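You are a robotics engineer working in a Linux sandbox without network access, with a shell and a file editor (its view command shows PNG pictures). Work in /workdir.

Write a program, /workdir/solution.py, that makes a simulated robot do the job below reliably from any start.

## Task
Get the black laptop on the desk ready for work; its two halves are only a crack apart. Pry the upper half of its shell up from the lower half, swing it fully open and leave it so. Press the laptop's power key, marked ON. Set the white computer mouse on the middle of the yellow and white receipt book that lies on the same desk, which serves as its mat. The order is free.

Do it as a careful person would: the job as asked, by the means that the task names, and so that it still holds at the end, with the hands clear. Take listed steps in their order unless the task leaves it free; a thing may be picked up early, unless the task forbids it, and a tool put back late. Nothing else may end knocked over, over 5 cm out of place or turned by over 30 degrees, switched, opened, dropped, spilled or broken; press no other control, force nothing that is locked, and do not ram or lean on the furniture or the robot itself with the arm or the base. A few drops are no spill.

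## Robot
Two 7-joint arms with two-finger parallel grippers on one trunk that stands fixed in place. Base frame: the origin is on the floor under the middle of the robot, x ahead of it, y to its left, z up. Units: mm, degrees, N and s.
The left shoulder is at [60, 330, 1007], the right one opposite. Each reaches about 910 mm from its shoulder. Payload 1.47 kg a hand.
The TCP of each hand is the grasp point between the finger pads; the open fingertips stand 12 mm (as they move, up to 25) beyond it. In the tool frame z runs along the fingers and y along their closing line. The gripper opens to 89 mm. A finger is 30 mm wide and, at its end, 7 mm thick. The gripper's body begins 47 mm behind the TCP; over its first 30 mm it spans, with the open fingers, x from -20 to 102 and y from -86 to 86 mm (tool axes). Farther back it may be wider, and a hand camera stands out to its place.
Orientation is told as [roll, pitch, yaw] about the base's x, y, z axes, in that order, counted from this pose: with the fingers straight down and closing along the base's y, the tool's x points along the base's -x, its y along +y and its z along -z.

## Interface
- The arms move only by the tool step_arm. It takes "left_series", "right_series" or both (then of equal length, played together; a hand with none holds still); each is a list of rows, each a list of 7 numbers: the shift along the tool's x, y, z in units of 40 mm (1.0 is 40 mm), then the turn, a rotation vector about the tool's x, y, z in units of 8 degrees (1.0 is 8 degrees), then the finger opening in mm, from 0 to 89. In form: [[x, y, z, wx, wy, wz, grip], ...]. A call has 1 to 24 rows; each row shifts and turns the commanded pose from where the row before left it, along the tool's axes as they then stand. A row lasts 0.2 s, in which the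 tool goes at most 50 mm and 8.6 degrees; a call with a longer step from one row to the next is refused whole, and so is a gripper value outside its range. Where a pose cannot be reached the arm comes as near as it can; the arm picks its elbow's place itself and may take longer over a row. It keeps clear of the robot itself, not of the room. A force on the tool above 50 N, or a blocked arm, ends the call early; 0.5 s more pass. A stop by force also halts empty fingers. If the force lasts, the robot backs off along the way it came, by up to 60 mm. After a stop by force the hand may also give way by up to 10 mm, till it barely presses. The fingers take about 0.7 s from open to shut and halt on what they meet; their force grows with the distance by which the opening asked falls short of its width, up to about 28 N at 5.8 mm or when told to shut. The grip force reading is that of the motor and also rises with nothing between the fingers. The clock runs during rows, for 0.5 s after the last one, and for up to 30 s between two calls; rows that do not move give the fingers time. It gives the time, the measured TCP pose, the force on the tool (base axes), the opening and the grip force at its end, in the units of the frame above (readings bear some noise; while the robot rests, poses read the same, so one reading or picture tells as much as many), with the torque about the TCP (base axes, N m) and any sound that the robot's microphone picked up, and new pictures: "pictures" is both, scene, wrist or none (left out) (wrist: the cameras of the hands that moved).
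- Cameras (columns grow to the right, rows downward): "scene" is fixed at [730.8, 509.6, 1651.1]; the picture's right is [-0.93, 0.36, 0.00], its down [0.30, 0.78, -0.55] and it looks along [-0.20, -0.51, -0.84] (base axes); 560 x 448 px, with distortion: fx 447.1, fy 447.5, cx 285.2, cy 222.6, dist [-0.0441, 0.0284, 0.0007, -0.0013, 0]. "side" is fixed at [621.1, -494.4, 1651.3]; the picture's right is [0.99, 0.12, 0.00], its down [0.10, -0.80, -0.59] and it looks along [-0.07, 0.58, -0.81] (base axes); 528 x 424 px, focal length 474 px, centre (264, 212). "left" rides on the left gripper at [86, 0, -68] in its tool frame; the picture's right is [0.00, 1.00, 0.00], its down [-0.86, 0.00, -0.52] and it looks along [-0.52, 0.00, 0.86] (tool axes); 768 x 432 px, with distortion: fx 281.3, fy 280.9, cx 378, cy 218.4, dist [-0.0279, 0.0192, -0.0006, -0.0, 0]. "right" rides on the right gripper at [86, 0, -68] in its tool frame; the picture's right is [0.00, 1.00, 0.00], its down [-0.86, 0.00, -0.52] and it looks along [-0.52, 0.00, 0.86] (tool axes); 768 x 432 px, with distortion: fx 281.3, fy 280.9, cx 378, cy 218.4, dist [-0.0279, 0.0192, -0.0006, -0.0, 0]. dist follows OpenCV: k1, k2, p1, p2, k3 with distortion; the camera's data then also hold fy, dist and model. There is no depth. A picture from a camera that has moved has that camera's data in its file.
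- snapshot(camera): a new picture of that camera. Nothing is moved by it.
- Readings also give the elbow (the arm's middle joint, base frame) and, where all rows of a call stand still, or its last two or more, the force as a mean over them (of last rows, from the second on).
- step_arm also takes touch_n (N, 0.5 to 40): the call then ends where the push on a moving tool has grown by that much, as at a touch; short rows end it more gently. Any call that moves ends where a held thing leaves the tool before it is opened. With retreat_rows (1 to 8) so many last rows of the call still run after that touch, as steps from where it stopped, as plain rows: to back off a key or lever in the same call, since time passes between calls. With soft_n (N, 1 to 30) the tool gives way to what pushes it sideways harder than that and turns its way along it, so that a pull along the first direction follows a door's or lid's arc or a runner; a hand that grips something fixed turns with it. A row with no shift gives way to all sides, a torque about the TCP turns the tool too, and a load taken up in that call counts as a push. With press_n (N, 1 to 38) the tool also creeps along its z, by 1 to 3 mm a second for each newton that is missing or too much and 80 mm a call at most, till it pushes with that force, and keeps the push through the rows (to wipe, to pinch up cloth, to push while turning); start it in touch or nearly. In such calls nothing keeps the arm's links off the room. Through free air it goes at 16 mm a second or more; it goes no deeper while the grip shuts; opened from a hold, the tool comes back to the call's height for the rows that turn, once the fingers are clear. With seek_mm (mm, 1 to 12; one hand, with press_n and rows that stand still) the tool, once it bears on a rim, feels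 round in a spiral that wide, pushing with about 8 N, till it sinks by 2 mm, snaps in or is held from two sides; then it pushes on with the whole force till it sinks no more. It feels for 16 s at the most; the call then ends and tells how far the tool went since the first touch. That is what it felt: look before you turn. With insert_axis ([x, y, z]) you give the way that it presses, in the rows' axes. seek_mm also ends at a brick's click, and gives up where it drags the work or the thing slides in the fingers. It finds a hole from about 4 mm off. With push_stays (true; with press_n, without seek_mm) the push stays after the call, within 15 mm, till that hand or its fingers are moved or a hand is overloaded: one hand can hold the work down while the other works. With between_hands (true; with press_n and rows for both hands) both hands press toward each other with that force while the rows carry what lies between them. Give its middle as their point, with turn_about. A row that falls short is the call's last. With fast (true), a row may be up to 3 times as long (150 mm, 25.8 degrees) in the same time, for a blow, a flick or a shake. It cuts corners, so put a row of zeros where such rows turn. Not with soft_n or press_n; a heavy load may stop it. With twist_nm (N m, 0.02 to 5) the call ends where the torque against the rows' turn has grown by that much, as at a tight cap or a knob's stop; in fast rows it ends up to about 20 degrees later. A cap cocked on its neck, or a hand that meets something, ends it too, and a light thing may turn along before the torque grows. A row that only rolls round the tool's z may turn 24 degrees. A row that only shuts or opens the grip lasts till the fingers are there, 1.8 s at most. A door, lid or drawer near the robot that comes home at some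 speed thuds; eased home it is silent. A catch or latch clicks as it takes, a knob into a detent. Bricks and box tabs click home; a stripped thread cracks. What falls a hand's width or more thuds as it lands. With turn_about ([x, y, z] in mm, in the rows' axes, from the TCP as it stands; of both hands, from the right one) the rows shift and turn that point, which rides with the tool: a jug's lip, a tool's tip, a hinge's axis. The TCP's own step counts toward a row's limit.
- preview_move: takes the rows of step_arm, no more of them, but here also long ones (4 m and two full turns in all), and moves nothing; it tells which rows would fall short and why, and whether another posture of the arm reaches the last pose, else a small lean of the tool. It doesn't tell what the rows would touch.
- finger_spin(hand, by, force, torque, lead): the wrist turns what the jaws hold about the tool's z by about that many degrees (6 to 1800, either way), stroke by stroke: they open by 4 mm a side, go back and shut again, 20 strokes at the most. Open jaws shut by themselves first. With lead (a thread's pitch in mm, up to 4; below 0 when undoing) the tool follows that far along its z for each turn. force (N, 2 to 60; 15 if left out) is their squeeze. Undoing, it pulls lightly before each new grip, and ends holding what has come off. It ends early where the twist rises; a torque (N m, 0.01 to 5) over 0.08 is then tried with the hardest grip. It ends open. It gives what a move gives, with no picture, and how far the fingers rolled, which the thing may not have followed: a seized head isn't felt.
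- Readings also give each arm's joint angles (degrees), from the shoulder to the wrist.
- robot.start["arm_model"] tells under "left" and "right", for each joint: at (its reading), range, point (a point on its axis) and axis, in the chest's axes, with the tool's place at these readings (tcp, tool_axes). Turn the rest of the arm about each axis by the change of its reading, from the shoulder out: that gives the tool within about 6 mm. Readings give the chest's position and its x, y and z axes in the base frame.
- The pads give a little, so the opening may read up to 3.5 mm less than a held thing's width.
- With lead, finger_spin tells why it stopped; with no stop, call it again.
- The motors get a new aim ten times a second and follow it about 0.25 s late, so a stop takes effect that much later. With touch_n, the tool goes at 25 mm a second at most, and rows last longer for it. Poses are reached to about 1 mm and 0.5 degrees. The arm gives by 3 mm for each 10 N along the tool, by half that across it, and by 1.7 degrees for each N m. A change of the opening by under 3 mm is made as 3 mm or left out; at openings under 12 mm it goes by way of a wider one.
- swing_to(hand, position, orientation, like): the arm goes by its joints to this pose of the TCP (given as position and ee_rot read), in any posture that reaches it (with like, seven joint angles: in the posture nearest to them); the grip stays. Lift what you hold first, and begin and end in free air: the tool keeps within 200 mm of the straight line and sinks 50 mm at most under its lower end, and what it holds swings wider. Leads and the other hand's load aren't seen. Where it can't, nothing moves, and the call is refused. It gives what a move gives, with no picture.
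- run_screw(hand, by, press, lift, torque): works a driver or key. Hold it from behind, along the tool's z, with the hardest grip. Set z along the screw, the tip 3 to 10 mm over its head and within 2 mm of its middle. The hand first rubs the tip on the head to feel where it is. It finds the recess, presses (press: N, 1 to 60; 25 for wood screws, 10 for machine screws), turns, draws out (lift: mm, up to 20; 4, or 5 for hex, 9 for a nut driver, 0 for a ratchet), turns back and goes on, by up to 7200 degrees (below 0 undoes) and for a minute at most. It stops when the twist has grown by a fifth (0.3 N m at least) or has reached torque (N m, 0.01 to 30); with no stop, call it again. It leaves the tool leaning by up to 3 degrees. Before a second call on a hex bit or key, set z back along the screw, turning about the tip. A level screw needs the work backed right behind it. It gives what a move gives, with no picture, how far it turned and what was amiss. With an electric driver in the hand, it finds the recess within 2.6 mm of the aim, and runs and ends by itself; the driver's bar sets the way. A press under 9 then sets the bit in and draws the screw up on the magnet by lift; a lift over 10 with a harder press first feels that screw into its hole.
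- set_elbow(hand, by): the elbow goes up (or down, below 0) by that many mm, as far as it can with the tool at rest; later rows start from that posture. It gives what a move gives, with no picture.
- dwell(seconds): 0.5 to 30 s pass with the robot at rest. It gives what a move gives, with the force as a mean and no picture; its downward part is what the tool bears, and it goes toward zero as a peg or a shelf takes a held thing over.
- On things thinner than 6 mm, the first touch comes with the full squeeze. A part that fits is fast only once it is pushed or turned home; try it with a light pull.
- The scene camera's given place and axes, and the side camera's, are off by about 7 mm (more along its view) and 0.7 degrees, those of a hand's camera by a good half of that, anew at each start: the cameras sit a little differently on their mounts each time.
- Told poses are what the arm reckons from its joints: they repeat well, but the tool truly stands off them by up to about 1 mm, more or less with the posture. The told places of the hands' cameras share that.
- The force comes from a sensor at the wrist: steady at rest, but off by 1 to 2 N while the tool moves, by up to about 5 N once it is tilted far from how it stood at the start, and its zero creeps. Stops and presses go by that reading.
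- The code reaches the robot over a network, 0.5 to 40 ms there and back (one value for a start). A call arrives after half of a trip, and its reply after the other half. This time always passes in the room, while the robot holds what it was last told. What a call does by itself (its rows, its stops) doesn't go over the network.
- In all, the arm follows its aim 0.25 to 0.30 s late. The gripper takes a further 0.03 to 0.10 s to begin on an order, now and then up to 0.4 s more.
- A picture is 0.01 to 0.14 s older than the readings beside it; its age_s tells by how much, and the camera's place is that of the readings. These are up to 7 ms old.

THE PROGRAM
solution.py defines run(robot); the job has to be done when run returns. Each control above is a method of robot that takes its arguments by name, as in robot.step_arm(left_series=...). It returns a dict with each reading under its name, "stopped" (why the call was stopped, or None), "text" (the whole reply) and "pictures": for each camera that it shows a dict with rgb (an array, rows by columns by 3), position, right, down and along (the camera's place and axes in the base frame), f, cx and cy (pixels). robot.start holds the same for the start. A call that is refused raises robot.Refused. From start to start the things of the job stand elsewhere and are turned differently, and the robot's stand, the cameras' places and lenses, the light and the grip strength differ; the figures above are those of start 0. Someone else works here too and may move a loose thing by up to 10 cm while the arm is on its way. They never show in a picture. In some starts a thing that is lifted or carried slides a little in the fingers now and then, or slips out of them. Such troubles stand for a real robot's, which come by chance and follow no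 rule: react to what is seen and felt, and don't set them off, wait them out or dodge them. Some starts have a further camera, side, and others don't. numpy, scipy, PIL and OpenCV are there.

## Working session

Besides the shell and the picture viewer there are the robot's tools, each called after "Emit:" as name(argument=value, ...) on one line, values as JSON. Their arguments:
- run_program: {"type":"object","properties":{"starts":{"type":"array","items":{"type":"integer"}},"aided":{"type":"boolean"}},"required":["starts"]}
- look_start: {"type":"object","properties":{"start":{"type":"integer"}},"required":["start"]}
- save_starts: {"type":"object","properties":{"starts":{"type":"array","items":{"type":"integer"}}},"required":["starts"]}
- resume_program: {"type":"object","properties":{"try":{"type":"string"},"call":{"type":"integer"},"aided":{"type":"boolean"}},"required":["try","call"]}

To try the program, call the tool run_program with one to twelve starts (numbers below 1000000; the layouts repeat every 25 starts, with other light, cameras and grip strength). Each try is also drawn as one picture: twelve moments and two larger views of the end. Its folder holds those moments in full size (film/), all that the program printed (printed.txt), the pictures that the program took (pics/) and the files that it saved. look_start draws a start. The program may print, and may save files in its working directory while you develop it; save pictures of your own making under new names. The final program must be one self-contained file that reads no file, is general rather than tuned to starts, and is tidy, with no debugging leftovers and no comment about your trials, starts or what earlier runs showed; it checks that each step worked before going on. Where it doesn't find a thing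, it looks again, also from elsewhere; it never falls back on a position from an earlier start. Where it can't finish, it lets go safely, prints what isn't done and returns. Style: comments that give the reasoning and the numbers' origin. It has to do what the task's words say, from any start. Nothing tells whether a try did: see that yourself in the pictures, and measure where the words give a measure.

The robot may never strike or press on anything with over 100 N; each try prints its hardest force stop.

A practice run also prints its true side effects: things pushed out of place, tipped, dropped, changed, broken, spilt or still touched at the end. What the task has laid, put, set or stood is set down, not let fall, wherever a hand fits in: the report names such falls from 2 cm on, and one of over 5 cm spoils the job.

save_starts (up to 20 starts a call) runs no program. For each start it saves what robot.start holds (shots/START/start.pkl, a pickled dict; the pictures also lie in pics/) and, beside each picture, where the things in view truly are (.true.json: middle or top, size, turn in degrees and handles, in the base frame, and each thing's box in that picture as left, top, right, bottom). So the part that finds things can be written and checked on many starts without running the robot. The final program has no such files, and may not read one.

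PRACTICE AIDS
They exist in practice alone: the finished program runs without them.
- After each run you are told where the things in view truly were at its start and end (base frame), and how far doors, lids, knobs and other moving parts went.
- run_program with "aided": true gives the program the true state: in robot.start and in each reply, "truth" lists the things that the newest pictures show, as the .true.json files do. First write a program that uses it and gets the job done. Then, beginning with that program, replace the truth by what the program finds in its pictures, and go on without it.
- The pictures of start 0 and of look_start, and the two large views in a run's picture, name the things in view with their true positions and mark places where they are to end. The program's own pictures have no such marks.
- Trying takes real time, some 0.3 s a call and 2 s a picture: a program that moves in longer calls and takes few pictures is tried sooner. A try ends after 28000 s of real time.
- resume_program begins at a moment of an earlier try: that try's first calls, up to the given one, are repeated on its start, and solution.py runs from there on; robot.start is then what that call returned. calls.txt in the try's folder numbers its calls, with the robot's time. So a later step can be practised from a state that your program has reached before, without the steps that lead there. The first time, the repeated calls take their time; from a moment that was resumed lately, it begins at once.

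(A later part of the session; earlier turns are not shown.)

View /workdir/dev/v.jpg

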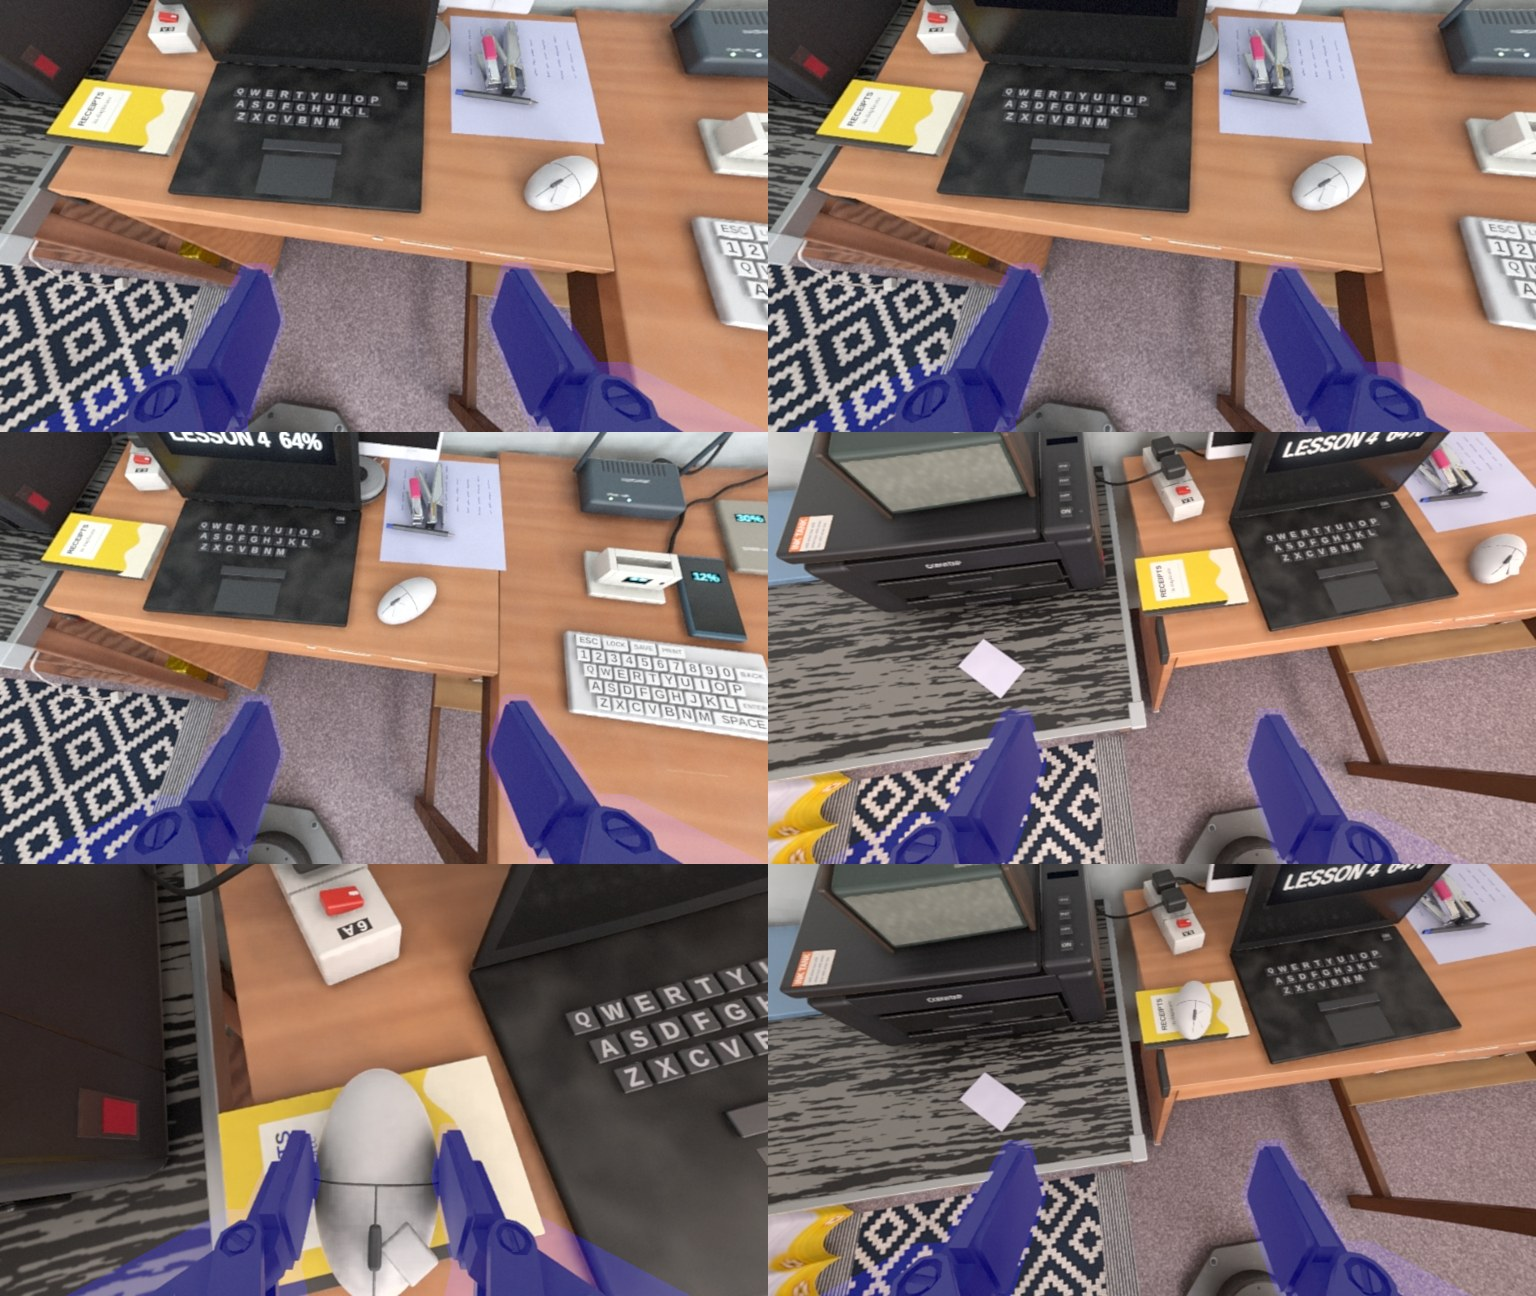

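```bash
cd /workdir && wc -l dev/main.py && cat dev/main.py | sed -n 1,420p
```

```text
855 dev/main.py
"""Open the laptop, press its ON key and set the mouse on the receipt book.

The job runs in rounds: both hand cameras survey the desk, the first thing that
is not yet as it should be is worked on, and the hands withdraw. Each survey is
thus the check of the round before, and a slip or a thing that someone has
moved only costs one more round.

Units are mm, degrees and N. The pose of a thing is [x, y, z of its underside,
yaw]; the laptop's has the lid's angle as a fifth value. The pose of a hand is
(TCP position, matrix whose columns are the tool's axes).
"""
import copy
import itertools

import cv2
import numpy as np
from scipy.spatial.transform import Rotation

# Sizes of the things, measured in calibrated pictures of them.
# The laptop's frame: origin under the lower half's middle, x toward the hinge.
LAPTOP = (217.5, 306.0, 10.5)
LID = (207.0, 304.0, 4.5)
HINGE = np.array([99.5, 0.0, 14.0])
KEY_TOP = 12.0
PALM_REST = -74.0  # x midway between the front edge and the space bar
BOOK = (160.0, 100.0, 10.0)  # its frame's x points toward the label's end
MOUSE = (50.5, 28.0, 17.0)  # semi-axes of its dome, which is widest at WAIST
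WAIST = 8.5
DESK = 750.0  # the usual height of a desk: a first guess, then seen and felt

FINGER_HALF, TIP_THICK, OPEN = 14.7, 6.8, 89.0
SIDE = {"right": -1, "left": 1}
OTHER = {"right": "left", "left": "right"}
UP = np.array([0.0, 0.0, 1.0])
FINGERS_DOWN = np.diag([-1.0, 1.0, -1.0])


class Setback(Exception):
    """A step did not work as expected; the job looks again and repeats it."""


# ------------------------------------------------------------------ geometry

def turn(axes, degrees):
    return Rotation.from_euler(axes, degrees, degrees=True).as_matrix()


def wrap(degrees, period=360.0):
    return (degrees + period / 2) % period - period / 2


def ramp(value, zero, one):
    return np.clip((value - zero) / (one - zero), 0.0, 1.0)


def placed(pose, points):
    """From a thing's frame to the base frame."""
    return np.asarray(points, float) @ turn("z", pose[3]).T + pose[:3]


def local(pose, points):
    """From the base frame to a thing's frame."""
    return (np.asarray(points, float) - pose[:3]) @ turn("z", pose[3])


def apart(a, b):
    return np.linalg.norm(a[..., :2] - b[:2], axis=-1)


def outside(points, size):
    """How far points lie outside a centred rectangle (negative inside)."""
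    return np.max(abs(points[..., :2]) - np.array(size[:2]) / 2, axis=-1)


def grid(xs, ys, z):
    return np.stack([*np.meshgrid(xs, ys, indexing="ij"), np.full((len(xs), len(ys)), z)], axis=-1)


def box(xs, ys, zs, cuts=2):
    """Corner points; with more cuts, an edge that passes behind a camera is still partly usable."""
    return np.array(list(itertools.product(np.linspace(*xs, cuts), np.linspace(*ys, cuts), zs)))


def tip_reach(opening):
    """How far the fingertips stand beyond the TCP: they swing on 55 mm links, 12 mm open and 24 mm shut."""
    return np.sqrt(55.0 ** 2 - (opening / 2 - 8.5) ** 2) - 30.5


# Shapes are lists of convex parts, each given by points.

def finger_parts(opening):
    tip, inner = tip_reach(opening), opening / 2
    finger = [box((-FINGER_HALF, FINGER_HALF), (inner, inner + TIP_THICK), (tip - 36, tip)),
              box((-10.5, 10.5), (inner + 3, inner + 11.3), (tip - 36, tip - 18))]
    return finger + [part * [1, -1, 1] for part in finger]


def link_parts(opening):
    tip, inner = tip_reach(opening), opening / 2
    link = np.vstack([box((-13, 15), (inner, inner + 15), (tip - 38,)),
                      box((-13, 15), (inner - 15, inner + 55), (tip - 68,))])
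    return [link, link * [1, -1, 1]]


def laptop_parts(pose):
    base = box((-LAPTOP[0] / 2, LAPTOP[0] / 2), (-LAPTOP[1] / 2, LAPTOP[1] / 2), (2, LAPTOP[2]), 4)
    lid = box((-LID[0], 0), (-LID[1] / 2, LID[1] / 2), (0, LID[2]), 4) @ turn("y", pose[4]).T + HINGE
    return [placed(pose, base), placed(pose, lid)]


def mouse_parts(pose):
    around, up = np.radians(np.mgrid[0:360:10, -20:90:20]).reshape(2, -1)
    dome = np.column_stack([np.cos(around) * np.cos(up), np.sin(around) * np.cos(up), np.sin(up)])
    return [placed(pose, dome * MOUSE + WAIST * UP)]


def book_parts(pose):
    """The bright part of the cover: a black spine, 7 mm wide, runs along one side up to the cream band."""
    return [placed(pose, box((-80, 80), (-50, 43), BOOK[2:], 3)),
            placed(pose, box((-80, -46), (-45, 50), BOOK[2:]))]


# -------------------------------------------------------------------- seeing

class View:
    """A picture with its camera, sorted into colour maps that run from 0 to 1."""

    def __init__(self, picture, origin, axes):
        self.origin, self.axes = origin, axes
        self.focal = np.array([picture["f"], picture.get("fy", picture["f"])])
        self.centre = np.array([picture["cx"], picture["cy"]])
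        self.dist = picture.get("dist", np.zeros(5))
        r, g, b = cv2.split(cv2.GaussianBlur(np.asarray(picture["rgb"], np.float32), (0, 0), 0.8) + 1)
        # Colour ratios hold in any light: wood has G/R near 0.63 and B/R near 0.42, white has
        # B/R near 1, the book's yellow has B/G near 0.22. Brightness is taken relative to the wood.
        wood = (ramp(g / r, 0.80, 0.72) * ramp(g / r, 0.45, 0.53)
                * ramp(b / g, 0.45, 0.55) * ramp(b / g, 0.92, 0.82) * ramp(r, 50, 80))
        level = np.median(r[wood > 0.8]) if np.mean(wood > 0.8) > 0.02 else np.percentile(r, 75)
        white = ramp(b / r, 0.50, 0.92) * ramp(b / level, 0.25, 0.60)
        yellow = ramp(b / g, 0.55, 0.38) * ramp(g / r, 0.66, 0.75) * ramp(r / level, 0.45, 0.75)
        self.maps = {"wood": wood, "white": white, "yellow": yellow, "cover": np.maximum(white, yellow),
                     "dark": ramp(r / level, 0.85, 0.25), "light": g / level, "clear": np.ones_like(r)}

    def without(self, parts):
        """The same view, with what these parts hide marked as unseen."""
        clear = self.maps["clear"].copy()
        for part in parts:
            hull = cv2.convexHull(self.project(part).astype(np.int32))
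            cv2.fillConvexPoly(clear, hull, 0)
            cv2.polylines(clear, [hull], True, 0, 10)
        view = copy.copy(self)
        view.maps = dict(self.maps, clear=clear)
        return view

    def depth(self, points):
        return (points - self.origin) @ self.axes[2]

    def rays(self, points):
        seen = (points - self.origin) @ self.axes.T
        return seen[..., :2] / np.maximum(seen[..., 2:], 1.0)

    def project(self, points):
        x, y = np.moveaxis(np.clip(self.rays(points), -4, 4), -1, 0)
        k1, k2, p1, p2, k3 = self.dist
        r2 = x * x + y * y
        gain = 1 + r2 * (k1 + r2 * (k2 + r2 * k3))
        bent = np.stack([x * gain + 2 * p1 * x * y + p2 * (r2 + 2 * x * x),
                         y * gain + p1 * (r2 + 2 * y * y) + 2 * p2 * x * y], axis=-1)
        return bent * self.focal + self.centre

    def read(self, name, pixels):
        return cv2.remap(self.maps[name], pixels.astype(np.float32), None, cv2.INTER_LINEAR)


def shown(views, name, points, unseen):
    """A colour map's values at a grid of points in the room; the nearest camera counts most."""
    total, weights = 1e-6 * unseen, 1e-6
    for view in views:
        pixels = view.project(points)
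        nearness = (300 / np.linalg.norm(points - view.origin, axis=-1)) ** 4
        weight = view.read("clear", pixels) * (view.depth(points) > 0) * nearness
        total, weights = total + weight * view.read(name, pixels), weights + weight
    return (total / weights).astype(np.float32)


CELL = 4.0
AREA = grid(np.arange(440, 920, CELL), np.arange(-560, 480, CELL), 0.0)  # all that the arms can reach of a desk


def search(views, desk, rise, patches, yaws, count):
    """Rough poses, best first, from a map of the desk seen from above.

    A patch is (colour, weight, region in the thing's frame); a pose scores the
    weighted sum of each colour's share of its region.
    """
    maps = {name: shown(views, name, AREA + (desk + rise) * UP, 0.4) for name, _, _ in patches}
    kernel = grid(*[np.arange(-52, 53) * CELL] * 2, 0.0)
    scores = np.zeros((len(yaws), *AREA.shape[:2]))
    for score, yaw in zip(scores, yaws):
        for name, weight, region in patches:
            mask = region(kernel @ turn("z", yaw)).astype(np.float32)
            score += weight * cv2.filter2D(maps[name], -1, mask / mask.sum(), borderType=cv2.BORDER_REPLICATE)
    poses = []
    for _ in range(count):
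        k, i, j = np.unravel_index(np.argmax(scores), scores.shape)
        poses.append(np.array([*AREA[i, j, :2], desk, yaws[k]]))
        scores[:, apart(AREA, AREA[i, j]) < 30] = -np.inf
    return poses


def outline(view, parts, spacing):
    """Marks along a shape's outline in a view, each as (corner, next corner, share of the way)."""
    hulls, first = [], 0
    for part in parts:
        ahead = np.flatnonzero(view.depth(part) > 15)
        if len(ahead) >= 3:
            flat = view.rays(part[ahead]).astype(np.float32)
            order = cv2.convexHull(flat, returnPoints=False)[:, 0]
            hulls.append((first + ahead[order], flat[order]))
        first += len(part)
    corners, marks = np.vstack(parts), [np.zeros((0, 3))]
    for ring, polygon in hulls:
        after = np.roll(ring, -1)
        lengths = np.linalg.norm(corners[after] - corners[ring], axis=1)
        ends = np.cumsum(lengths)
        along = np.arange(spacing / 2, ends[-1], spacing)
        edge = np.searchsorted(ends, along)
        own = np.column_stack([ring[edge], after[edge], 1 - (ends[edge] - along) / lengths[edge]])
        free = [all(cv2.pointPolygonTest(other, ray, True) < -2e-3 for _, other in hulls if other is not polygon)
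                for ray in view.rays(marked(parts, own)).tolist()]
        marks.append(own[np.array(free, bool)])
    return np.vstack(marks)


def marked(parts, marks, slide=0.0):
    corners = np.vstack(parts)
    a, b = corners[marks[:, 0].astype(int)], corners[marks[:, 1].astype(int)]
    return a + (marks[:, 2:] + slide) * (b - a)


def match_edges(view, parts, colour, spacing, radius):
    """Looks across the outline, up to radius mm, for the place where the colour ends."""
    marks = outline(view, parts, spacing)
    if len(marks):
        marks = marks[view.read("clear", view.project(marked(parts, marks))[None])[0] > 0.99]
    if not len(marks):
        return None
    pixels = view.project(marked(parts, marks))
    tangent = view.project(marked(parts, marks, 1e-3)) - pixels
    normal = tangent[:, ::-1] * [1, -1] / (np.linalg.norm(tangent, axis=1, keepdims=True) + 1e-12)
    pixel_mm = view.depth(marked(parts, marks)) / view.focal[0]
    reach = np.maximum(radius / pixel_mm, 2.0)[:, None]
    offsets = np.arange(-np.ceil(reach.max()) - 2, np.ceil(reach.max()) + 2.1, 0.5)
    line = pixels[:, None] + offsets[:, None] * normal[:, None]
    profile, clear = view.read(colour, line), view.read("clear", line) > 0.99
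    drop = (profile[:, :-6] - profile[:, 6:]) * (clear[:, :-6] & clear[:, 6:])  # over 3 pixels, a blurred edge's width
    offsets = offsets[3:-3]
    peaks = drop * ((drop >= np.roll(drop, 1, 1)) & (drop >= np.roll(drop, -1, 1)) & (abs(offsets) <= reach))
    best = np.argmax(peaks * (1 - 0.5 * (offsets / reach) ** 2), axis=1)
    found = peaks[np.arange(len(best)), best] > 0.15
    return view, marks, normal, pixels + offsets[best, None] * normal, found, pixel_mm


def fit(shape, guess, sigma, views, colour, spacing, radius):
    """Moves a shape until its outline lies on the colour's edges in all views.

    sigma tells how far each value may be expected to differ from the guess.
    Returns the values and the share of the visible outline that lies on an edge.
    """
    guess, sigma = np.array(guess, float), np.array(sigma, float)
    value = guess.copy()
    for reach in np.geomspace(radius, 1.5, 6):
        matches = [m for m in (match_edges(v, shape(value), colour, spacing, reach) for v in views) if m]
        if not matches:
            return value, 0.0
        found, pixel_mm = (np.concatenate([m[k] for m in matches]) for k in (4, 5))

        def misses(values):
            parts = shape(values)
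            return np.concatenate([((view.project(marked(parts, marks)) - edge) * normal).sum(axis=1)
                                   for view, marks, normal, edge, _, _ in matches])

        for _ in range(3):  # Gauss-Newton steps in which stray edges lose their weight
            miss = misses(value)
            slope = np.column_stack([misses(value + step) - miss for step in 0.05 * np.eye(len(value))]) / 0.05
            weight = found / (1 + (miss / np.maximum(reach / pixel_mm / 4, 0.7)) ** 2) ** 2
            value -= np.linalg.solve(slope.T @ (weight[:, None] * slope) + np.diag(sigma ** -2),
                                     slope.T @ (weight * miss) + (value - guess) / sigma ** 2)
    return value, np.mean(found & (abs(misses(value)) < np.maximum(1.5, 1.2 / pixel_mm)))


def colour_share(views, colour, pose, half_length, half_width, rise):
    patch = grid(np.linspace(-half_length, half_length, 15), np.linspace(-half_width, half_width, 9), rise)
    return shown(views, colour, placed(pose, patch), 0.5).mean()


def best_of(fits, least, name):
    pose, quality = max(fits, key=lambda pair: pair[1], default=(None, 0.0))
    if quality < least:
        raise Setback(f"the {name} is not seen")
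    return pose


def rough_laptops(views, desk):
    """A dark rectangle with wood in front and beside it, tried with the lid at several angles."""
    patches = [("dark", 1, lambda p: outside(p, LAPTOP) < 0),
               ("wood", -1, lambda p: outside(p, LAPTOP) < 0),
               ("wood", 1, lambda p: (abs(outside(p, LAPTOP) - 12) < 12) & (p[..., 0] < HINGE[0]))]
    pose = search(views, desk, 15, patches, np.arange(-45, 46, 5), 1)[0]
    return [np.append(pose, lid) for lid in (10, 35, 65, 92)]


def rough_books(views, desk):
    patches = [("yellow", 1, lambda p: (outside(p, BOOK) < 0) & (p[..., 0] > -45)),
               ("white", 0.5, lambda p: (outside(p, BOOK) < 0) & (p[..., 0] < -48)),
               ("cover", 1, lambda p: outside(p, BOOK) < 0),
               ("cover", -1, lambda p: abs(outside(p, BOOK) - 8) < 8)]
    return search(views, desk, BOOK[2], patches, np.arange(0, 360, 10), 2)


def rough_mice(views, desk):
    """A white oval in a ring of another colour. A full oval counts most, which rules out the book's label."""
    def radius(p):
        return np.linalg.norm(p[..., :2] / MOUSE[:2], axis=-1)

    patches = [("white", 2.5, lambda p: radius(p) < 0.9), ("white", -1, lambda p: abs(radius(p) - 1.4) < 0.25)]
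    return search(views, desk, 14, patches, np.arange(-90, 90, 12), 6)


def find_book(views, guesses):
    fits = [fit(book_parts, guess, (10, 10, 0.1, 8), views, "cover", 5, 10) for guess in guesses]
    return best_of([f for f in fits if colour_share(views, "yellow", f[0], 75, 45, BOOK[2]) > 0.18], 0.4, "book")


def find_power_key(views, laptop):
    """Searches the laptop's deck for a key that stands alone and bears the letters ON."""
    drawing = np.zeros((300, 480), np.float32)  # 10 pixels a mm: a 15 x 13 mm key with 12 x 6 mm of text
    cv2.rectangle(drawing, (165, 85), (315, 215), 0.15, -1)
    cv2.ellipse(drawing, (208, 150), (21, 25), 0, 0, 360, 1, 10)
    cv2.polylines(drawing, [np.array([[250, 176], [250, 124], [288, 176], [288, 124]])], False, 1, 10)
    drawing = cv2.resize(drawing, None, fx=0.2, fy=0.2, interpolation=cv2.INTER_AREA)
    deck = placed(laptop, grid(np.arange(115, -110, -0.5), np.arange(165, -165, -0.5), KEY_TOP))
    i, j = np.array(drawing.shape) // 2
    fits = []
    for view in views:
        pixel_mm = np.linalg.norm(placed(laptop, 0.7 * HINGE) - view.origin) / view.focal[0]
        pixels = view.project(deck)
        match = cv2.matchTemplate(view.read("light", pixels), cv2.GaussianBlur(drawing, (0, 0), 2 * pixel_mm),
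                                  cv2.TM_CCOEFF_NORMED)
        match *= cv2.erode(view.read("clear", pixels), np.ones((16, 28)))[i:i + match.shape[0], j:j + match.shape[1]]
        row, column = np.unravel_index(np.argmax(match), match.shape)
        fits.append((deck[row + i, column + j], match[row, column]))
    return best_of(fits, 0.78, "ON key")  # a single letter correlates with the drawing to 0.7 at most


# -------------------------------------------------------------------- moving

def aim(azimuth, tilt, roll):
    """Tool axes with the fingers tilted from straight down toward an azimuth.

    At a roll of 180 the camera is on the upper side, at 90 on the left, at -90 on the right.
    """
    return turn("z", azimuth) @ turn("y", -tilt) @ FINGERS_DOWN @ turn("z", roll)


def shifted(pose, by):
    return pose[0] + by, pose[1]


def edge_at(point, axes, edge):
    """The pose that puts the upper (1) or lower (-1) edge of the shut fingertips at a point."""
    upward = axes[:, 1] * np.sign(axes[2, 1])
    return point - tip_reach(0) * axes[:, 2] - edge * TIP_THICK * upward, axes


def grasp_pose(seat, azimuth, tilt):
    """Fingers across the waist of a mouse that stands at seat, their lowest corner 3 mm above its underside."""
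    sin, cos = np.sin(np.radians(tilt)), np.cos(np.radians(tilt))
    offset = [-7 * sin, 0, 3 + tip_reach(2 * MOUSE[1]) * cos + FINGER_HALF * sin]
    return seat[:3] + turn("z", azimuth) @ offset, aim(azimuth, tilt, 180)


def shoulder(hand):
    return np.array([60.0, 330.0 * SIDE[hand], 1007.0])


def bearing(hand, point):
    x, y, _ = point[:3] - shoulder(hand)
    return np.degrees(np.arctan2(y, x))


def reaches(hand, pose):
    """By the arm's model, the wrist lies 247 mm behind the TCP and 76 mm aside, up to 644 mm from the shoulder."""
    arm = pose[0] - 247 * pose[1][:, 2] - shoulder(hand)
    along = arm @ pose[1][:, 2]
    return np.hypot(along, np.sqrt(arm @ arm - along ** 2) - 76) < 644 - 8


class Arms:
    """The robot's controls in terms of poses in the base frame."""

    def __init__(self, robot):
        self.robot = robot
        self.readings = dict(robot.start)
        self.grip = {hand: OPEN for hand in SIDE}
        self.mount = {}  # each hand camera's place and axes in the tool frame
        self.heard = ""

    def call(self, control, **arguments):
        try:
            reply = getattr(self.robot, control)(**arguments)
        except self.robot.Refused as refusal:
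            raise Setback(f"{control} was refused: {refusal}") from None
        self.readings.update(reply)
        self.heard += str(reply.get("heard", ""))
        return reply

    def pose(self, hand):
        return (np.array(self.readings[hand + "_position"], float),
                turn("xyz", self.readings[hand + "_ee_rot"]) @ FINGERS_DOWN)
```

```bash
cd /workdir && cat dev/main.py | sed -n '420,$p'
```

```text
                turn("xyz", self.readings[hand + "_ee_rot"]) @ FINGERS_DOWN)

    def force(self, hand):
        return np.array(self.readings[hand + "_contact_force"], float)

    def opening(self, hand):
        return self.readings[hand + "_opening"]

    def is_at(self, hand, pose, mm):
        position, axes = self.pose(hand)
        twist = np.degrees(Rotation.from_matrix(axes.T @ pose[1]).magnitude())
        return np.linalg.norm(position - pose[0]) < mm and twist < 4

    def still(self, hand, rows, **options):
        self.call("step_arm", **{hand + "_series": [[0.0] * 6 + [self.grip[hand]]] * rows}, **options)

    def set_grip(self, hand, opening):
        if opening != self.grip[hand]:
            self.grip[hand] = float(opening)
            self.still(hand, 1)

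    def move(self, hand, *way, start=None, mm=25.0, **options):
        """Goes straight from pose to pose, mm a row at most, and tells whether it was stopped.

        Rows count from the commanded pose. Under load the arm stands off it, so it can be given as start.
        """
        position, axes = start or self.pose(hand)
        rows = []
        for goal, goal_axes in way:
            twist = Rotation.from_matrix(axes.T @ goal_axes).as_rotvec(degrees=True)
            count = int(max(np.linalg.norm(goal - position) / mm, np.linalg.norm(twist) / 6)) + 1
            for _ in range(count):
                shift = (goal - position) @ axes / count
                rows.append([*(shift / 40).tolist(), *(twist / count / 8).tolist(), self.grip[hand]])
                axes = axes @ Rotation.from_rotvec(twist / count, degrees=True).as_matrix()
            position = goal
        return any(self.call("step_arm", **{hand + "_series": rows[first:first + 24]}, **options)["stopped"]
                   for first in range(0, len(rows), 24))

    def nudge(self, hand, by, **options):
        return self.move(hand, shifted(self.pose(hand), by), **options)

    def go(self, hand, *way, **options):
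        """A move that has to arrive."""
        if self.move(hand, *way, **options) or not self.is_at(hand, way[-1], 4):
            raise Setback(f"the {hand} hand was held up on its way")

    def swing(self, hand, pose, like):
        """A move through free air that also settles the arm's posture."""
        if not self.is_at(hand, pose, 4):
            angles = Rotation.from_matrix(pose[1] @ FINGERS_DOWN).as_euler("xyz", degrees=True)
            self.call("swing_to", hand=hand, position=pose[0].tolist(), orientation=angles.tolist(),
                      like=[float(angle) for angle in like])
        if not self.is_at(hand, pose, 10):
            raise Setback(f"the {hand} arm could not swing to its place")

    def picture(self, camera):
        self.call("dwell", seconds=0.5)  # pictures lag, so the arm has to be at rest
        picture = self.call("snapshot", camera=camera)["pictures"][camera]
        return picture, np.array(picture["position"]), np.array([picture[k] for k in ("right", "down", "along")])

    def look(self, hand):
        picture = self.picture(hand)[0]
        (position, tool), (origin, axes) = self.pose(hand), self.mount[hand]
        gripper = finger_parts(self.opening(hand)) + link_parts(self.opening(hand))
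        view = View(picture, position + tool @ origin, axes @ tool.T)
        return view.without([part @ tool.T + position for part in gripper])

    def calibrate(self, hand):
        """A hand camera sits several mm off its told place. Its own dark fingers, seen against the wall, tell by how much."""
        self.set_grip(hand, OPEN)
        for height, tilt in ((1150.0, 70), (1230.0, 80)):
            self.swing(hand, (np.array([560, 250 * SIDE[hand], height]), aim(0, tilt, 0)), (15, 10, 0, 110, 0, -10, -165))
            picture, origin, axes = self.picture(hand)
            position, tool = self.pose(hand)
            origin, axes = self.mount[hand] = (origin - position) @ tool, axes @ tool

            def lean(error):
                return Rotation.from_rotvec(error[3:], degrees=True).as_matrix()

            def fingers(error):
                return [(part - origin) @ lean(error).T + origin + error[:3] for part in finger_parts(self.opening(hand))]

            view = View(picture, origin, axes).without(link_parts(self.opening(hand)))
            error, quality = fit(fingers, np.zeros(6), (3, 3, 3, 0.3, 0.3, 0.3), [view], "dark", 1, 10)
            if quality > 0.6:
                self.mount[hand] = origin - error[:3] @ lean(error), axes @ lean(error)
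                return


# ------------------------------------------------------------------- the job

# Places (x, distance aside, z, tilt) from which the hands survey the desk; after a setback the next is used.
LOOKOUTS = ((500, 190, 950, 52), (470, 290, 1020, 50), (530, 150, 1000, 48))
ON_MIDDLE = 10.0  # a tenth of the book's width


class Job:
    def __init__(self, robot):
        self.arms = Arms(robot)
        self.desk, self.desk_sigma = DESK, 5.0
        self.laptop = self.book = self.mouse = None
        self.lid_met_stop = self.key_clicked = self.mouse_is_set = False
        self.setbacks = 0
        self.busy = set()  # the hands that are down among the things

    # ---- looking

    def to_lookout(self, hand):
        x, aside, z, tilt = LOOKOUTS[self.setbacks % len(LOOKOUTS)]
        pose = np.array([x, aside * SIDE[hand], z], float), aim(-8 * SIDE[hand], tilt, 180)
        self.arms.swing(hand, pose, (0, -15, 15, 155, -10, 0, 15))

    def survey(self):
        for hand in SIDE:
            self.to_lookout(hand)
            self.arms.set_grip(hand, OPEN)
        views = [self.arms.look(hand) for hand in SIDE]
        self.laptop = self.find_laptop(views, rough_laptops(views, self.desk), 25)
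        return views

    def find_laptop(self, views, guesses, radius):
        sigma = (20, 20, self.desk_sigma, 5, 15)
        return best_of([fit(laptop_parts, guess, sigma, views, "dark", 8, radius) for guess in guesses], 0.45, "laptop")

    def lies_on(self, point):
        """Whether a point is over the book or the laptop; both stand about 10 mm high."""
        return outside(local(self.book, point[:3]), BOOK) < 0, outside(local(self.laptop, point[:3]), LAPTOP) < 0

    def find_mouse(self, views, guesses):
        fits = []
        for x, y, _, yaw in guesses:
            on_book, on_laptop = self.lies_on(np.array([x, y, 0]))
            guess = x, y, self.desk + max(on_book * BOOK[2], on_laptop * LAPTOP[2]), yaw
            pose, quality = fit(mouse_parts, guess, (10, 10, 0.1, 15), views, "white", 4, 10)
            if colour_share(views, "white", pose, 38, 15, 18) > 0.88:
                # On the book, nearly half of the outline is lost against the label and the cream band.
                fits.append((pose, quality / 0.55 if on_book else quality))
        return best_of(fits, 0.5, "mouse")

    # ---- the lid

    def holding_pose(self):
        """On the palm rest left of the touchpad, 16 mm in: the sloping fingers still fit under the lid."""
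        point = placed(self.laptop, [16 - LAPTOP[0] / 2, 65, LAPTOP[2]])
        return edge_at(point, aim(self.laptop[3] - 20, 60, 90), -1)

    def prying_pose(self, angle):
        """Under the lid, 24 mm from its edge and 105 mm beside the holding hand, the least that clears it.

        The fingers start sloped to keep the hand off the desk, and flatten so the lid rides on their tips.
        """
        point = placed(self.laptop, HINGE + turn("y", angle) @ [24 - LID[0], -40, 0])
        azimuth, tilt = np.interp(angle, (30, 70), (20, 8)), np.interp(angle, (5, 30), (68, 84))
        return edge_at(point, aim(self.laptop[3] + azimuth, tilt, -90), 1)

    def open_lid(self):
        """The hinge is stiffer than the laptop is heavy, so the left hand holds the lower half down."""
        arms = self.arms
        for hand, pose in (("right", self.prying_pose(5)), ("left", self.holding_pose())):
            arms.set_grip(hand, 0)
            arms.swing(hand, shifted(pose, [-90, 25 * SIDE[hand], 110]), (34, 22, 0, 148, 17, -50, 86))
            self.busy.add(hand)
            arms.go(hand, shifted(pose, [-70, 20 * SIDE[hand], 60]))
        # From here the edges run across the pictures, so a shift to the side has to be tried for.
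        before = self.laptop
        guesses = [np.append(placed(before, [0, y, 0]), before[3:]) for y in range(-100, 101, 25)]
        self.laptop = self.find_laptop([arms.look(hand) for hand in SIDE], guesses, 14)
        if apart(self.laptop, before) > 15:
            raise Setback("the laptop has been moved")
        front = turn("z", self.laptop[3]) @ [-45, 0, 0]
        self.hold_down(front)
        self.swing_lid(front)

    def hold_down(self, front):
        arms, hold = self.arms, self.holding_pose()
        arms.go("left", shifted(hold, front + 5 * UP))
        arms.go("left", shifted(hold, 5 * UP), mm=5, touch_n=6)
        if not arms.move("left", shifted(hold, -10 * UP), mm=1.5, touch_n=4):
            raise Setback("the laptop's lower half was not felt")
        self.laptop[2] += arms.pose("left")[0][2] - hold[0][2]
        self.desk, self.desk_sigma = self.laptop[2], 0.05
        # Sloping fingers that are pressed straight down spring forward and would shove the laptop away.
        way = turn("z", self.laptop[3] - 20) @ [-0.45, 0, -1]
        arms.still("left", 8, press_n=30, push_stays=True, insert_axis=(way / np.linalg.norm(way) @ hold[1]).tolist())
        if arms.force("left")[2] < 18:
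            raise Setback("the laptop's lower half is not held down")

    def swing_lid(self, front):
        arms = self.arms
        angle = np.clip(self.laptop[4] - 5, 5, 78)  # at 5 degrees the fingers are midway in the crack
        arms.go("right", shifted(self.prying_pose(5), front), shifted(self.prying_pose(angle), front))
        arms.go("right", self.prying_pose(angle), mm=5, touch_n=8)

        def push_to(goal):
            way = map(self.prying_pose, np.linspace(angle, goal, int((goal - angle) / 2) + 2)[1:])
            if arms.move("right", *way, start=self.prying_pose(angle)):
                raise Setback("the lid did not give")
            return goal, -arms.force("right") @ turn("z", self.laptop[3]) @ turn("y", goal) @ UP

        angle, friction = push_to(88)
        # The hinge takes a steady push up to its stop, a little past upright; there the push rises.
        # Each step is 2.5 mm, which adds some 4 N at the stop.
        while angle < 108:
            angle, push = push_to(angle + 0.8)
            if push > friction + 5 and push > 9:
                if friction > 3 or angle > 93:
                    self.lid_met_stop = True
                    return
                friction = push  # the fingers have only now met the lid
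        raise Setback("the lid's stop was not felt")

    # ---- the power key

    def press_key(self, views):
        """With the fingertips' lower edge, the hand leaning 40 degrees away from the screen."""
        arms = self.arms
        key = find_power_key(views, self.laptop)
        hand = "left" if local(self.laptop, key)[1] > 0 else "right"
        axes = aim(self.laptop[3], 40, 90 * SIDE[hand])
        arms.set_grip(hand, 0)
        arms.swing(hand, shifted(edge_at(key, axes, -1), [-190, 0, 150]), (15, 10, 0, 130, 0, 0, 90))
        self.busy.add(hand)
        arms.go(hand, shifted(edge_at(key, axes, -1), [-70, 0, 70]))
        arms.go(hand, shifted(edge_at(key, axes, -1), [-35, 0, 45]), touch_n=6)
        on_key = edge_at(find_power_key([arms.look(hand)], self.laptop), axes, -1)
        if apart(on_key[0], edge_at(key, axes, -1)[0]) > 12:
            raise Setback("the ON key is not where it was")
        arms.go(hand, shifted(on_key, [-3, 0, 12]), mm=5, touch_n=6)
        # A second press might switch the laptop off again, so one stroke is made harder until the key clicks.
        arms.heard = ""
        arms.move(hand, shifted(on_key, 3 * UP), mm=3, touch_n=6)
        for push in (8, 16, 28):
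            if "click" not in arms.heard:
                arms.nudge(hand, -0.7 * push * UP - 4 * UP, mm=1, touch_n=push)
        arms.nudge(hand, 15 * UP, mm=5)
        self.key_clicked = "click" in arms.heard
        if not self.key_clicked:
            raise Setback("the ON key did not click")

    # ---- the mouse

    def choose_grasp(self):
        """Returns hand, azimuth, tilt and whether that grasp also reaches the book.

        Tilting the hand along the mouse adds up to 140 mm of reach, but only in line with the arm.
        """
        top, mouse = self.book[:3] + BOOK[2] * UP, self.mouse
        options = [(hand, azimuth, tilt, reaches(hand, grasp_pose(top, bearing(hand, top), tilt)))
                   for tilt in (0, 25, 45) for hand in SIDE for azimuth in (wrap(mouse[3]), wrap(mouse[3] + 180))
                   if abs(wrap(azimuth - bearing(hand, mouse))) <= (20 if tilt else 90)
                   and reaches(hand, grasp_pose(mouse, azimuth, tilt))]
        if not options:
            raise Setback("the mouse is out of reach")
        return max(options, key=lambda option: option[3])

    def relay_spot(self, views, giver):
        """The bare place on the giving hand's side of the laptop that is nearest to the other arm."""
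        points = AREA + self.desk * UP
        own = (shown(views, "white", points, 0) > 0.3) & (apart(points, self.mouse) < 70)
        bare = cv2.morphologyEx(np.uint8((shown(views, "wood", points, 0) > 0.4) | own), cv2.MORPH_CLOSE, np.ones((3, 3)))
        room = cv2.distanceTransform(bare, cv2.DIST_L2, 5) * CELL
        beside = local(self.laptop, points)[..., 1] * SIDE[giver] - LAPTOP[1] / 2
        # 48 mm takes the mouse; the other hand's open fingers need 54 mm from the laptop.
        spots = points[(room >= 48) & (beside >= 54) & (outside(local(self.book, points), BOOK) >= 54)]
        if not len(spots):
            raise Setback("there is no bare place to pass the mouse on")
        return spots[np.argmin(apart(spots, shoulder(OTHER[giver])))]

    def pick_mouse(self, hand, azimuth, tilt):
        """Returns the place of the mouse's underside in the tool frame."""
        arms, other, opening = self.arms, OTHER[hand], 2 * MOUSE[1] + 12
        arms.swing(other, (np.array([450.0, 430 * SIDE[other], 1000]), aim(0, 40, 180)), (0, -40, -15, 160, 0, 20, -20))
        grasp = grasp_pose(self.mouse, azimuth, tilt)
        arms.swing(hand, shifted(grasp, [-40, 0, 80] - 80 * grasp[1][:, 2]),
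                   (-SIDE[hand] * bearing(hand, self.mouse), 30, 0, 110, 0, 20, 0))
        self.busy.add(hand)
        arms.set_grip(hand, opening)
        for distance in (75, 32):  # at the nearer look, the fingertips are just above the mouse's back
            arms.go(hand, shifted(grasp, 12 * UP - distance * grasp[1][:, 2]), mm=15)
            before, self.mouse = self.mouse, self.find_mouse([arms.look(hand)], [self.mouse])
            if apart(self.mouse, before) > 12:
                raise Setback("the mouse has been moved")
            azimuth += wrap(self.mouse[3] - azimuth, 180)
            grasp = grasp_pose(self.mouse, azimuth, tilt)

        def clearance(aside):
            """Beside the laptop, a finger has to pass midway between its edge and the mouse."""
            tips = np.vstack(finger_parts(opening)[::2]) @ grasp[1].T + grasp[0] + aside * grasp[1][:, 1]
            to_laptop = np.inf if self.lies_on(self.mouse)[1] else outside(local(self.laptop, tips), LAPTOP).min()
            return min(to_laptop, 6 - abs(aside))

        entry = shifted(grasp, max(np.linspace(-4, 4, 17), key=clearance) * grasp[1][:, 1])
        arms.go(hand, shifted(entry, 27 * UP), mm=5, touch_n=4)
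        if arms.move(hand, entry, mm=3, touch_n=4):
            # A finger that stands on an edge comes off it when the jaws close up to the mouse.
            arms.nudge(hand, 3 * UP)
            arms.set_grip(hand, 2 * MOUSE[1] + 4)
            arms.go(hand, grasp, mm=2, touch_n=4)
        arms.set_grip(hand, 2 * MOUSE[1] - 8)
        if not self.holds_mouse(hand):
            raise Setback("the fingers did not close on the mouse")
        position, axes = arms.pose(hand)
        return (grasp_pose(self.mouse, azimuth, tilt)[0] - self.mouse[:3]) @ -axes

    def holds_mouse(self, hand):
        return self.arms.grip[hand] < 2 * MOUSE[1] - 6 < self.arms.opening(hand)

    def carry(self, hand, held, point, azimuth, tilt):
        """Brings the mouse's underside to a point, and returns a view from there and where it sits in the hand."""
        arms, axes = self.arms, aim(azimuth, tilt, 180)
        pose = point - axes @ held, axes
        for lift in (0, 8, 16):  # a mouse that has slid down in the fingers may bump an edge
            stopped = arms.move(hand, shifted(pose, lift * UP), mm=5, touch_n=5)
            if not stopped or not self.holds_mouse(hand):
                break
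            arms.nudge(hand, 8 * UP, mm=4)
        view = arms.look(hand)
        if not self.holds_mouse(hand):
            raise Setback("the mouse slipped out of the fingers")
        if not arms.is_at(hand, shifted(pose, lift * UP), 6):
            raise Setback("the mouse was held up on its way")
        position, axes = arms.pose(hand)
        seen, quality = fit(mouse_parts, [*(position + axes @ held), azimuth], (8, 8, 2, 3), [view], "white", 3, 12)
        if quality > 0.35:
            held = (seen[:3] - position) @ axes
        self.mouse = np.append(position + axes @ held, azimuth)
        return view, held

    def move_mouse(self, views):
        """Takes the mouse to the book or, where one arm cannot reach both, to a place where the other takes over."""
        hand, azimuth, tilt, to_book = self.choose_grasp()
        goal = self.book[:3] + BOOK[2] * UP if to_book else self.relay_spot(views, hand)
        # Any way past the laptop leads along its palm rest, so that the mouse cannot fall on a key.
        edge = LAPTOP[1] / 2 + 35
        ends = np.clip([local(self.laptop, point[:3])[1] for point in (self.mouse, goal)], -edge, edge)
        lane = [placed(self.laptop, [PALM_REST, y, LAPTOP[2]]) for y in np.linspace(*ends, 3) if np.ptp(ends) > 0]
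        height = max(point[2] for point in [self.mouse, goal, *lane]) + 14  # low, as it may slip out

        def heading(point):
            """In line with the arm that puts it on the book."""
            if to_book:
                return bearing(hand, point)
            wanted = azimuth + wrap(bearing(OTHER[hand], point) - azimuth, 180)
            return np.clip(wanted, *bearing(hand, point) + np.array([-1, 1]) * (20 if tilt else 150))

        held = self.pick_mouse(hand, azimuth, tilt)
        self.arms.nudge(hand, (height - self.mouse[2]) * UP, mm=4)
        for point in lane:
            _, held = self.carry(hand, held, np.append(point[:2], height), heading(point), tilt)
        for _ in range(4):
            view, held = self.carry(hand, held, np.append(goal[:2], height), heading(goal), tilt)
            if to_book:
                around = [view.without(mouse_parts(self.mouse))]
                self.book = find_book(around, [self.book] + rough_books(around, self.desk))
                goal = self.book[:3] + BOOK[2] * UP
            if apart(self.mouse, goal) < 3:
                break

    def set_down(self, hand):
        """Lowers the mouse until it is felt to stand. A jolt can pass for a touch, so it feels twice."""
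        for _ in range(2):
            position = self.arms.pose(hand)[0]
            self.arms.nudge(hand, (self.desk + 15 - position[2]) * UP, mm=2, touch_n=3)

    # ---- the whole

    def withdraw(self):
        """Sets down what is held, takes off any push and backs out along the fingers."""
        arms = self.arms
        for hand in sorted(self.busy, key=SIDE.get):  # the prying hand before the holding one
            if self.holds_mouse(hand):
                self.set_down(hand)
            if arms.grip[hand] > 0:
                arms.set_grip(hand, 2 * MOUSE[1] + 14)
            force = arms.force(hand)
            if np.linalg.norm(force) > 6:
                arms.nudge(hand, force, mm=4)  # the arm gives by a little under 1 mm a newton
            arms.nudge(hand, -70 * arms.pose(hand)[1][:, 2], mm=12)
            (x, y, z), axes = arms.pose(hand)
            arms.move(hand, (np.array([min(x, 600), y, max(z, self.desk + 160)]), axes))
            self.busy.remove(hand)
            self.to_lookout(hand)

    def lid_is_open(self):
        return self.lid_met_stop and self.laptop[4] > 82

    def check_mouse(self, views):
        self.mouse_is_set = False
        self.book = find_book(views, rough_books(views, self.desk))
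        guesses = rough_mice(views, self.desk) + ([] if self.mouse is None else [self.mouse])
        self.mouse = self.find_mouse(views, guesses)
        self.mouse_is_set = apart(self.mouse, self.book) < ON_MIDDLE

    def work(self):
        """One round after another; a step is given up when its tries are spent."""
        tries = {"lid": 4, "key": 4, "mouse": 9}
        for _ in range(sum(tries.values()) + 4):
            step = None
            try:
                for hand in SIDE:
                    if hand not in self.arms.mount:
                        self.arms.calibrate(hand)
                self.withdraw()
                views = self.survey()
                if not self.lid_is_open():
                    step, act = "lid", self.open_lid
                elif not self.key_clicked and tries["key"]:
                    step, act = "key", lambda: self.press_key(views)
                else:
                    self.check_mouse(views)
                    step, act = "mouse", lambda: self.move_mouse(views)
                if not tries[step] or (step == "mouse" and self.mouse_is_set):
                    return
                tries[step] -= 1
                act()
            except Setback as setback:
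                print(f"Looking again: {setback}.")
                self.setbacks += 1

    def undone(self):
        checks = {"the laptop is not fully open": self.lid_is_open(),
                  "the ON key has not been pressed": self.key_clicked,
                  "the mouse is not on the middle of the book": self.mouse_is_set}
        return [text for text, done in checks.items() if not done]


def run(robot):
    job = Job(robot)
    job.work()
    try:
        job.withdraw()
    except Setback as setback:
        print(f"The hands may not be clear: {setback}.")
    undone = job.undone()
    print("Not done: " + "; ".join(undone) + "." if undone else "The laptop is open and on, and the mouse is on the book.")
```

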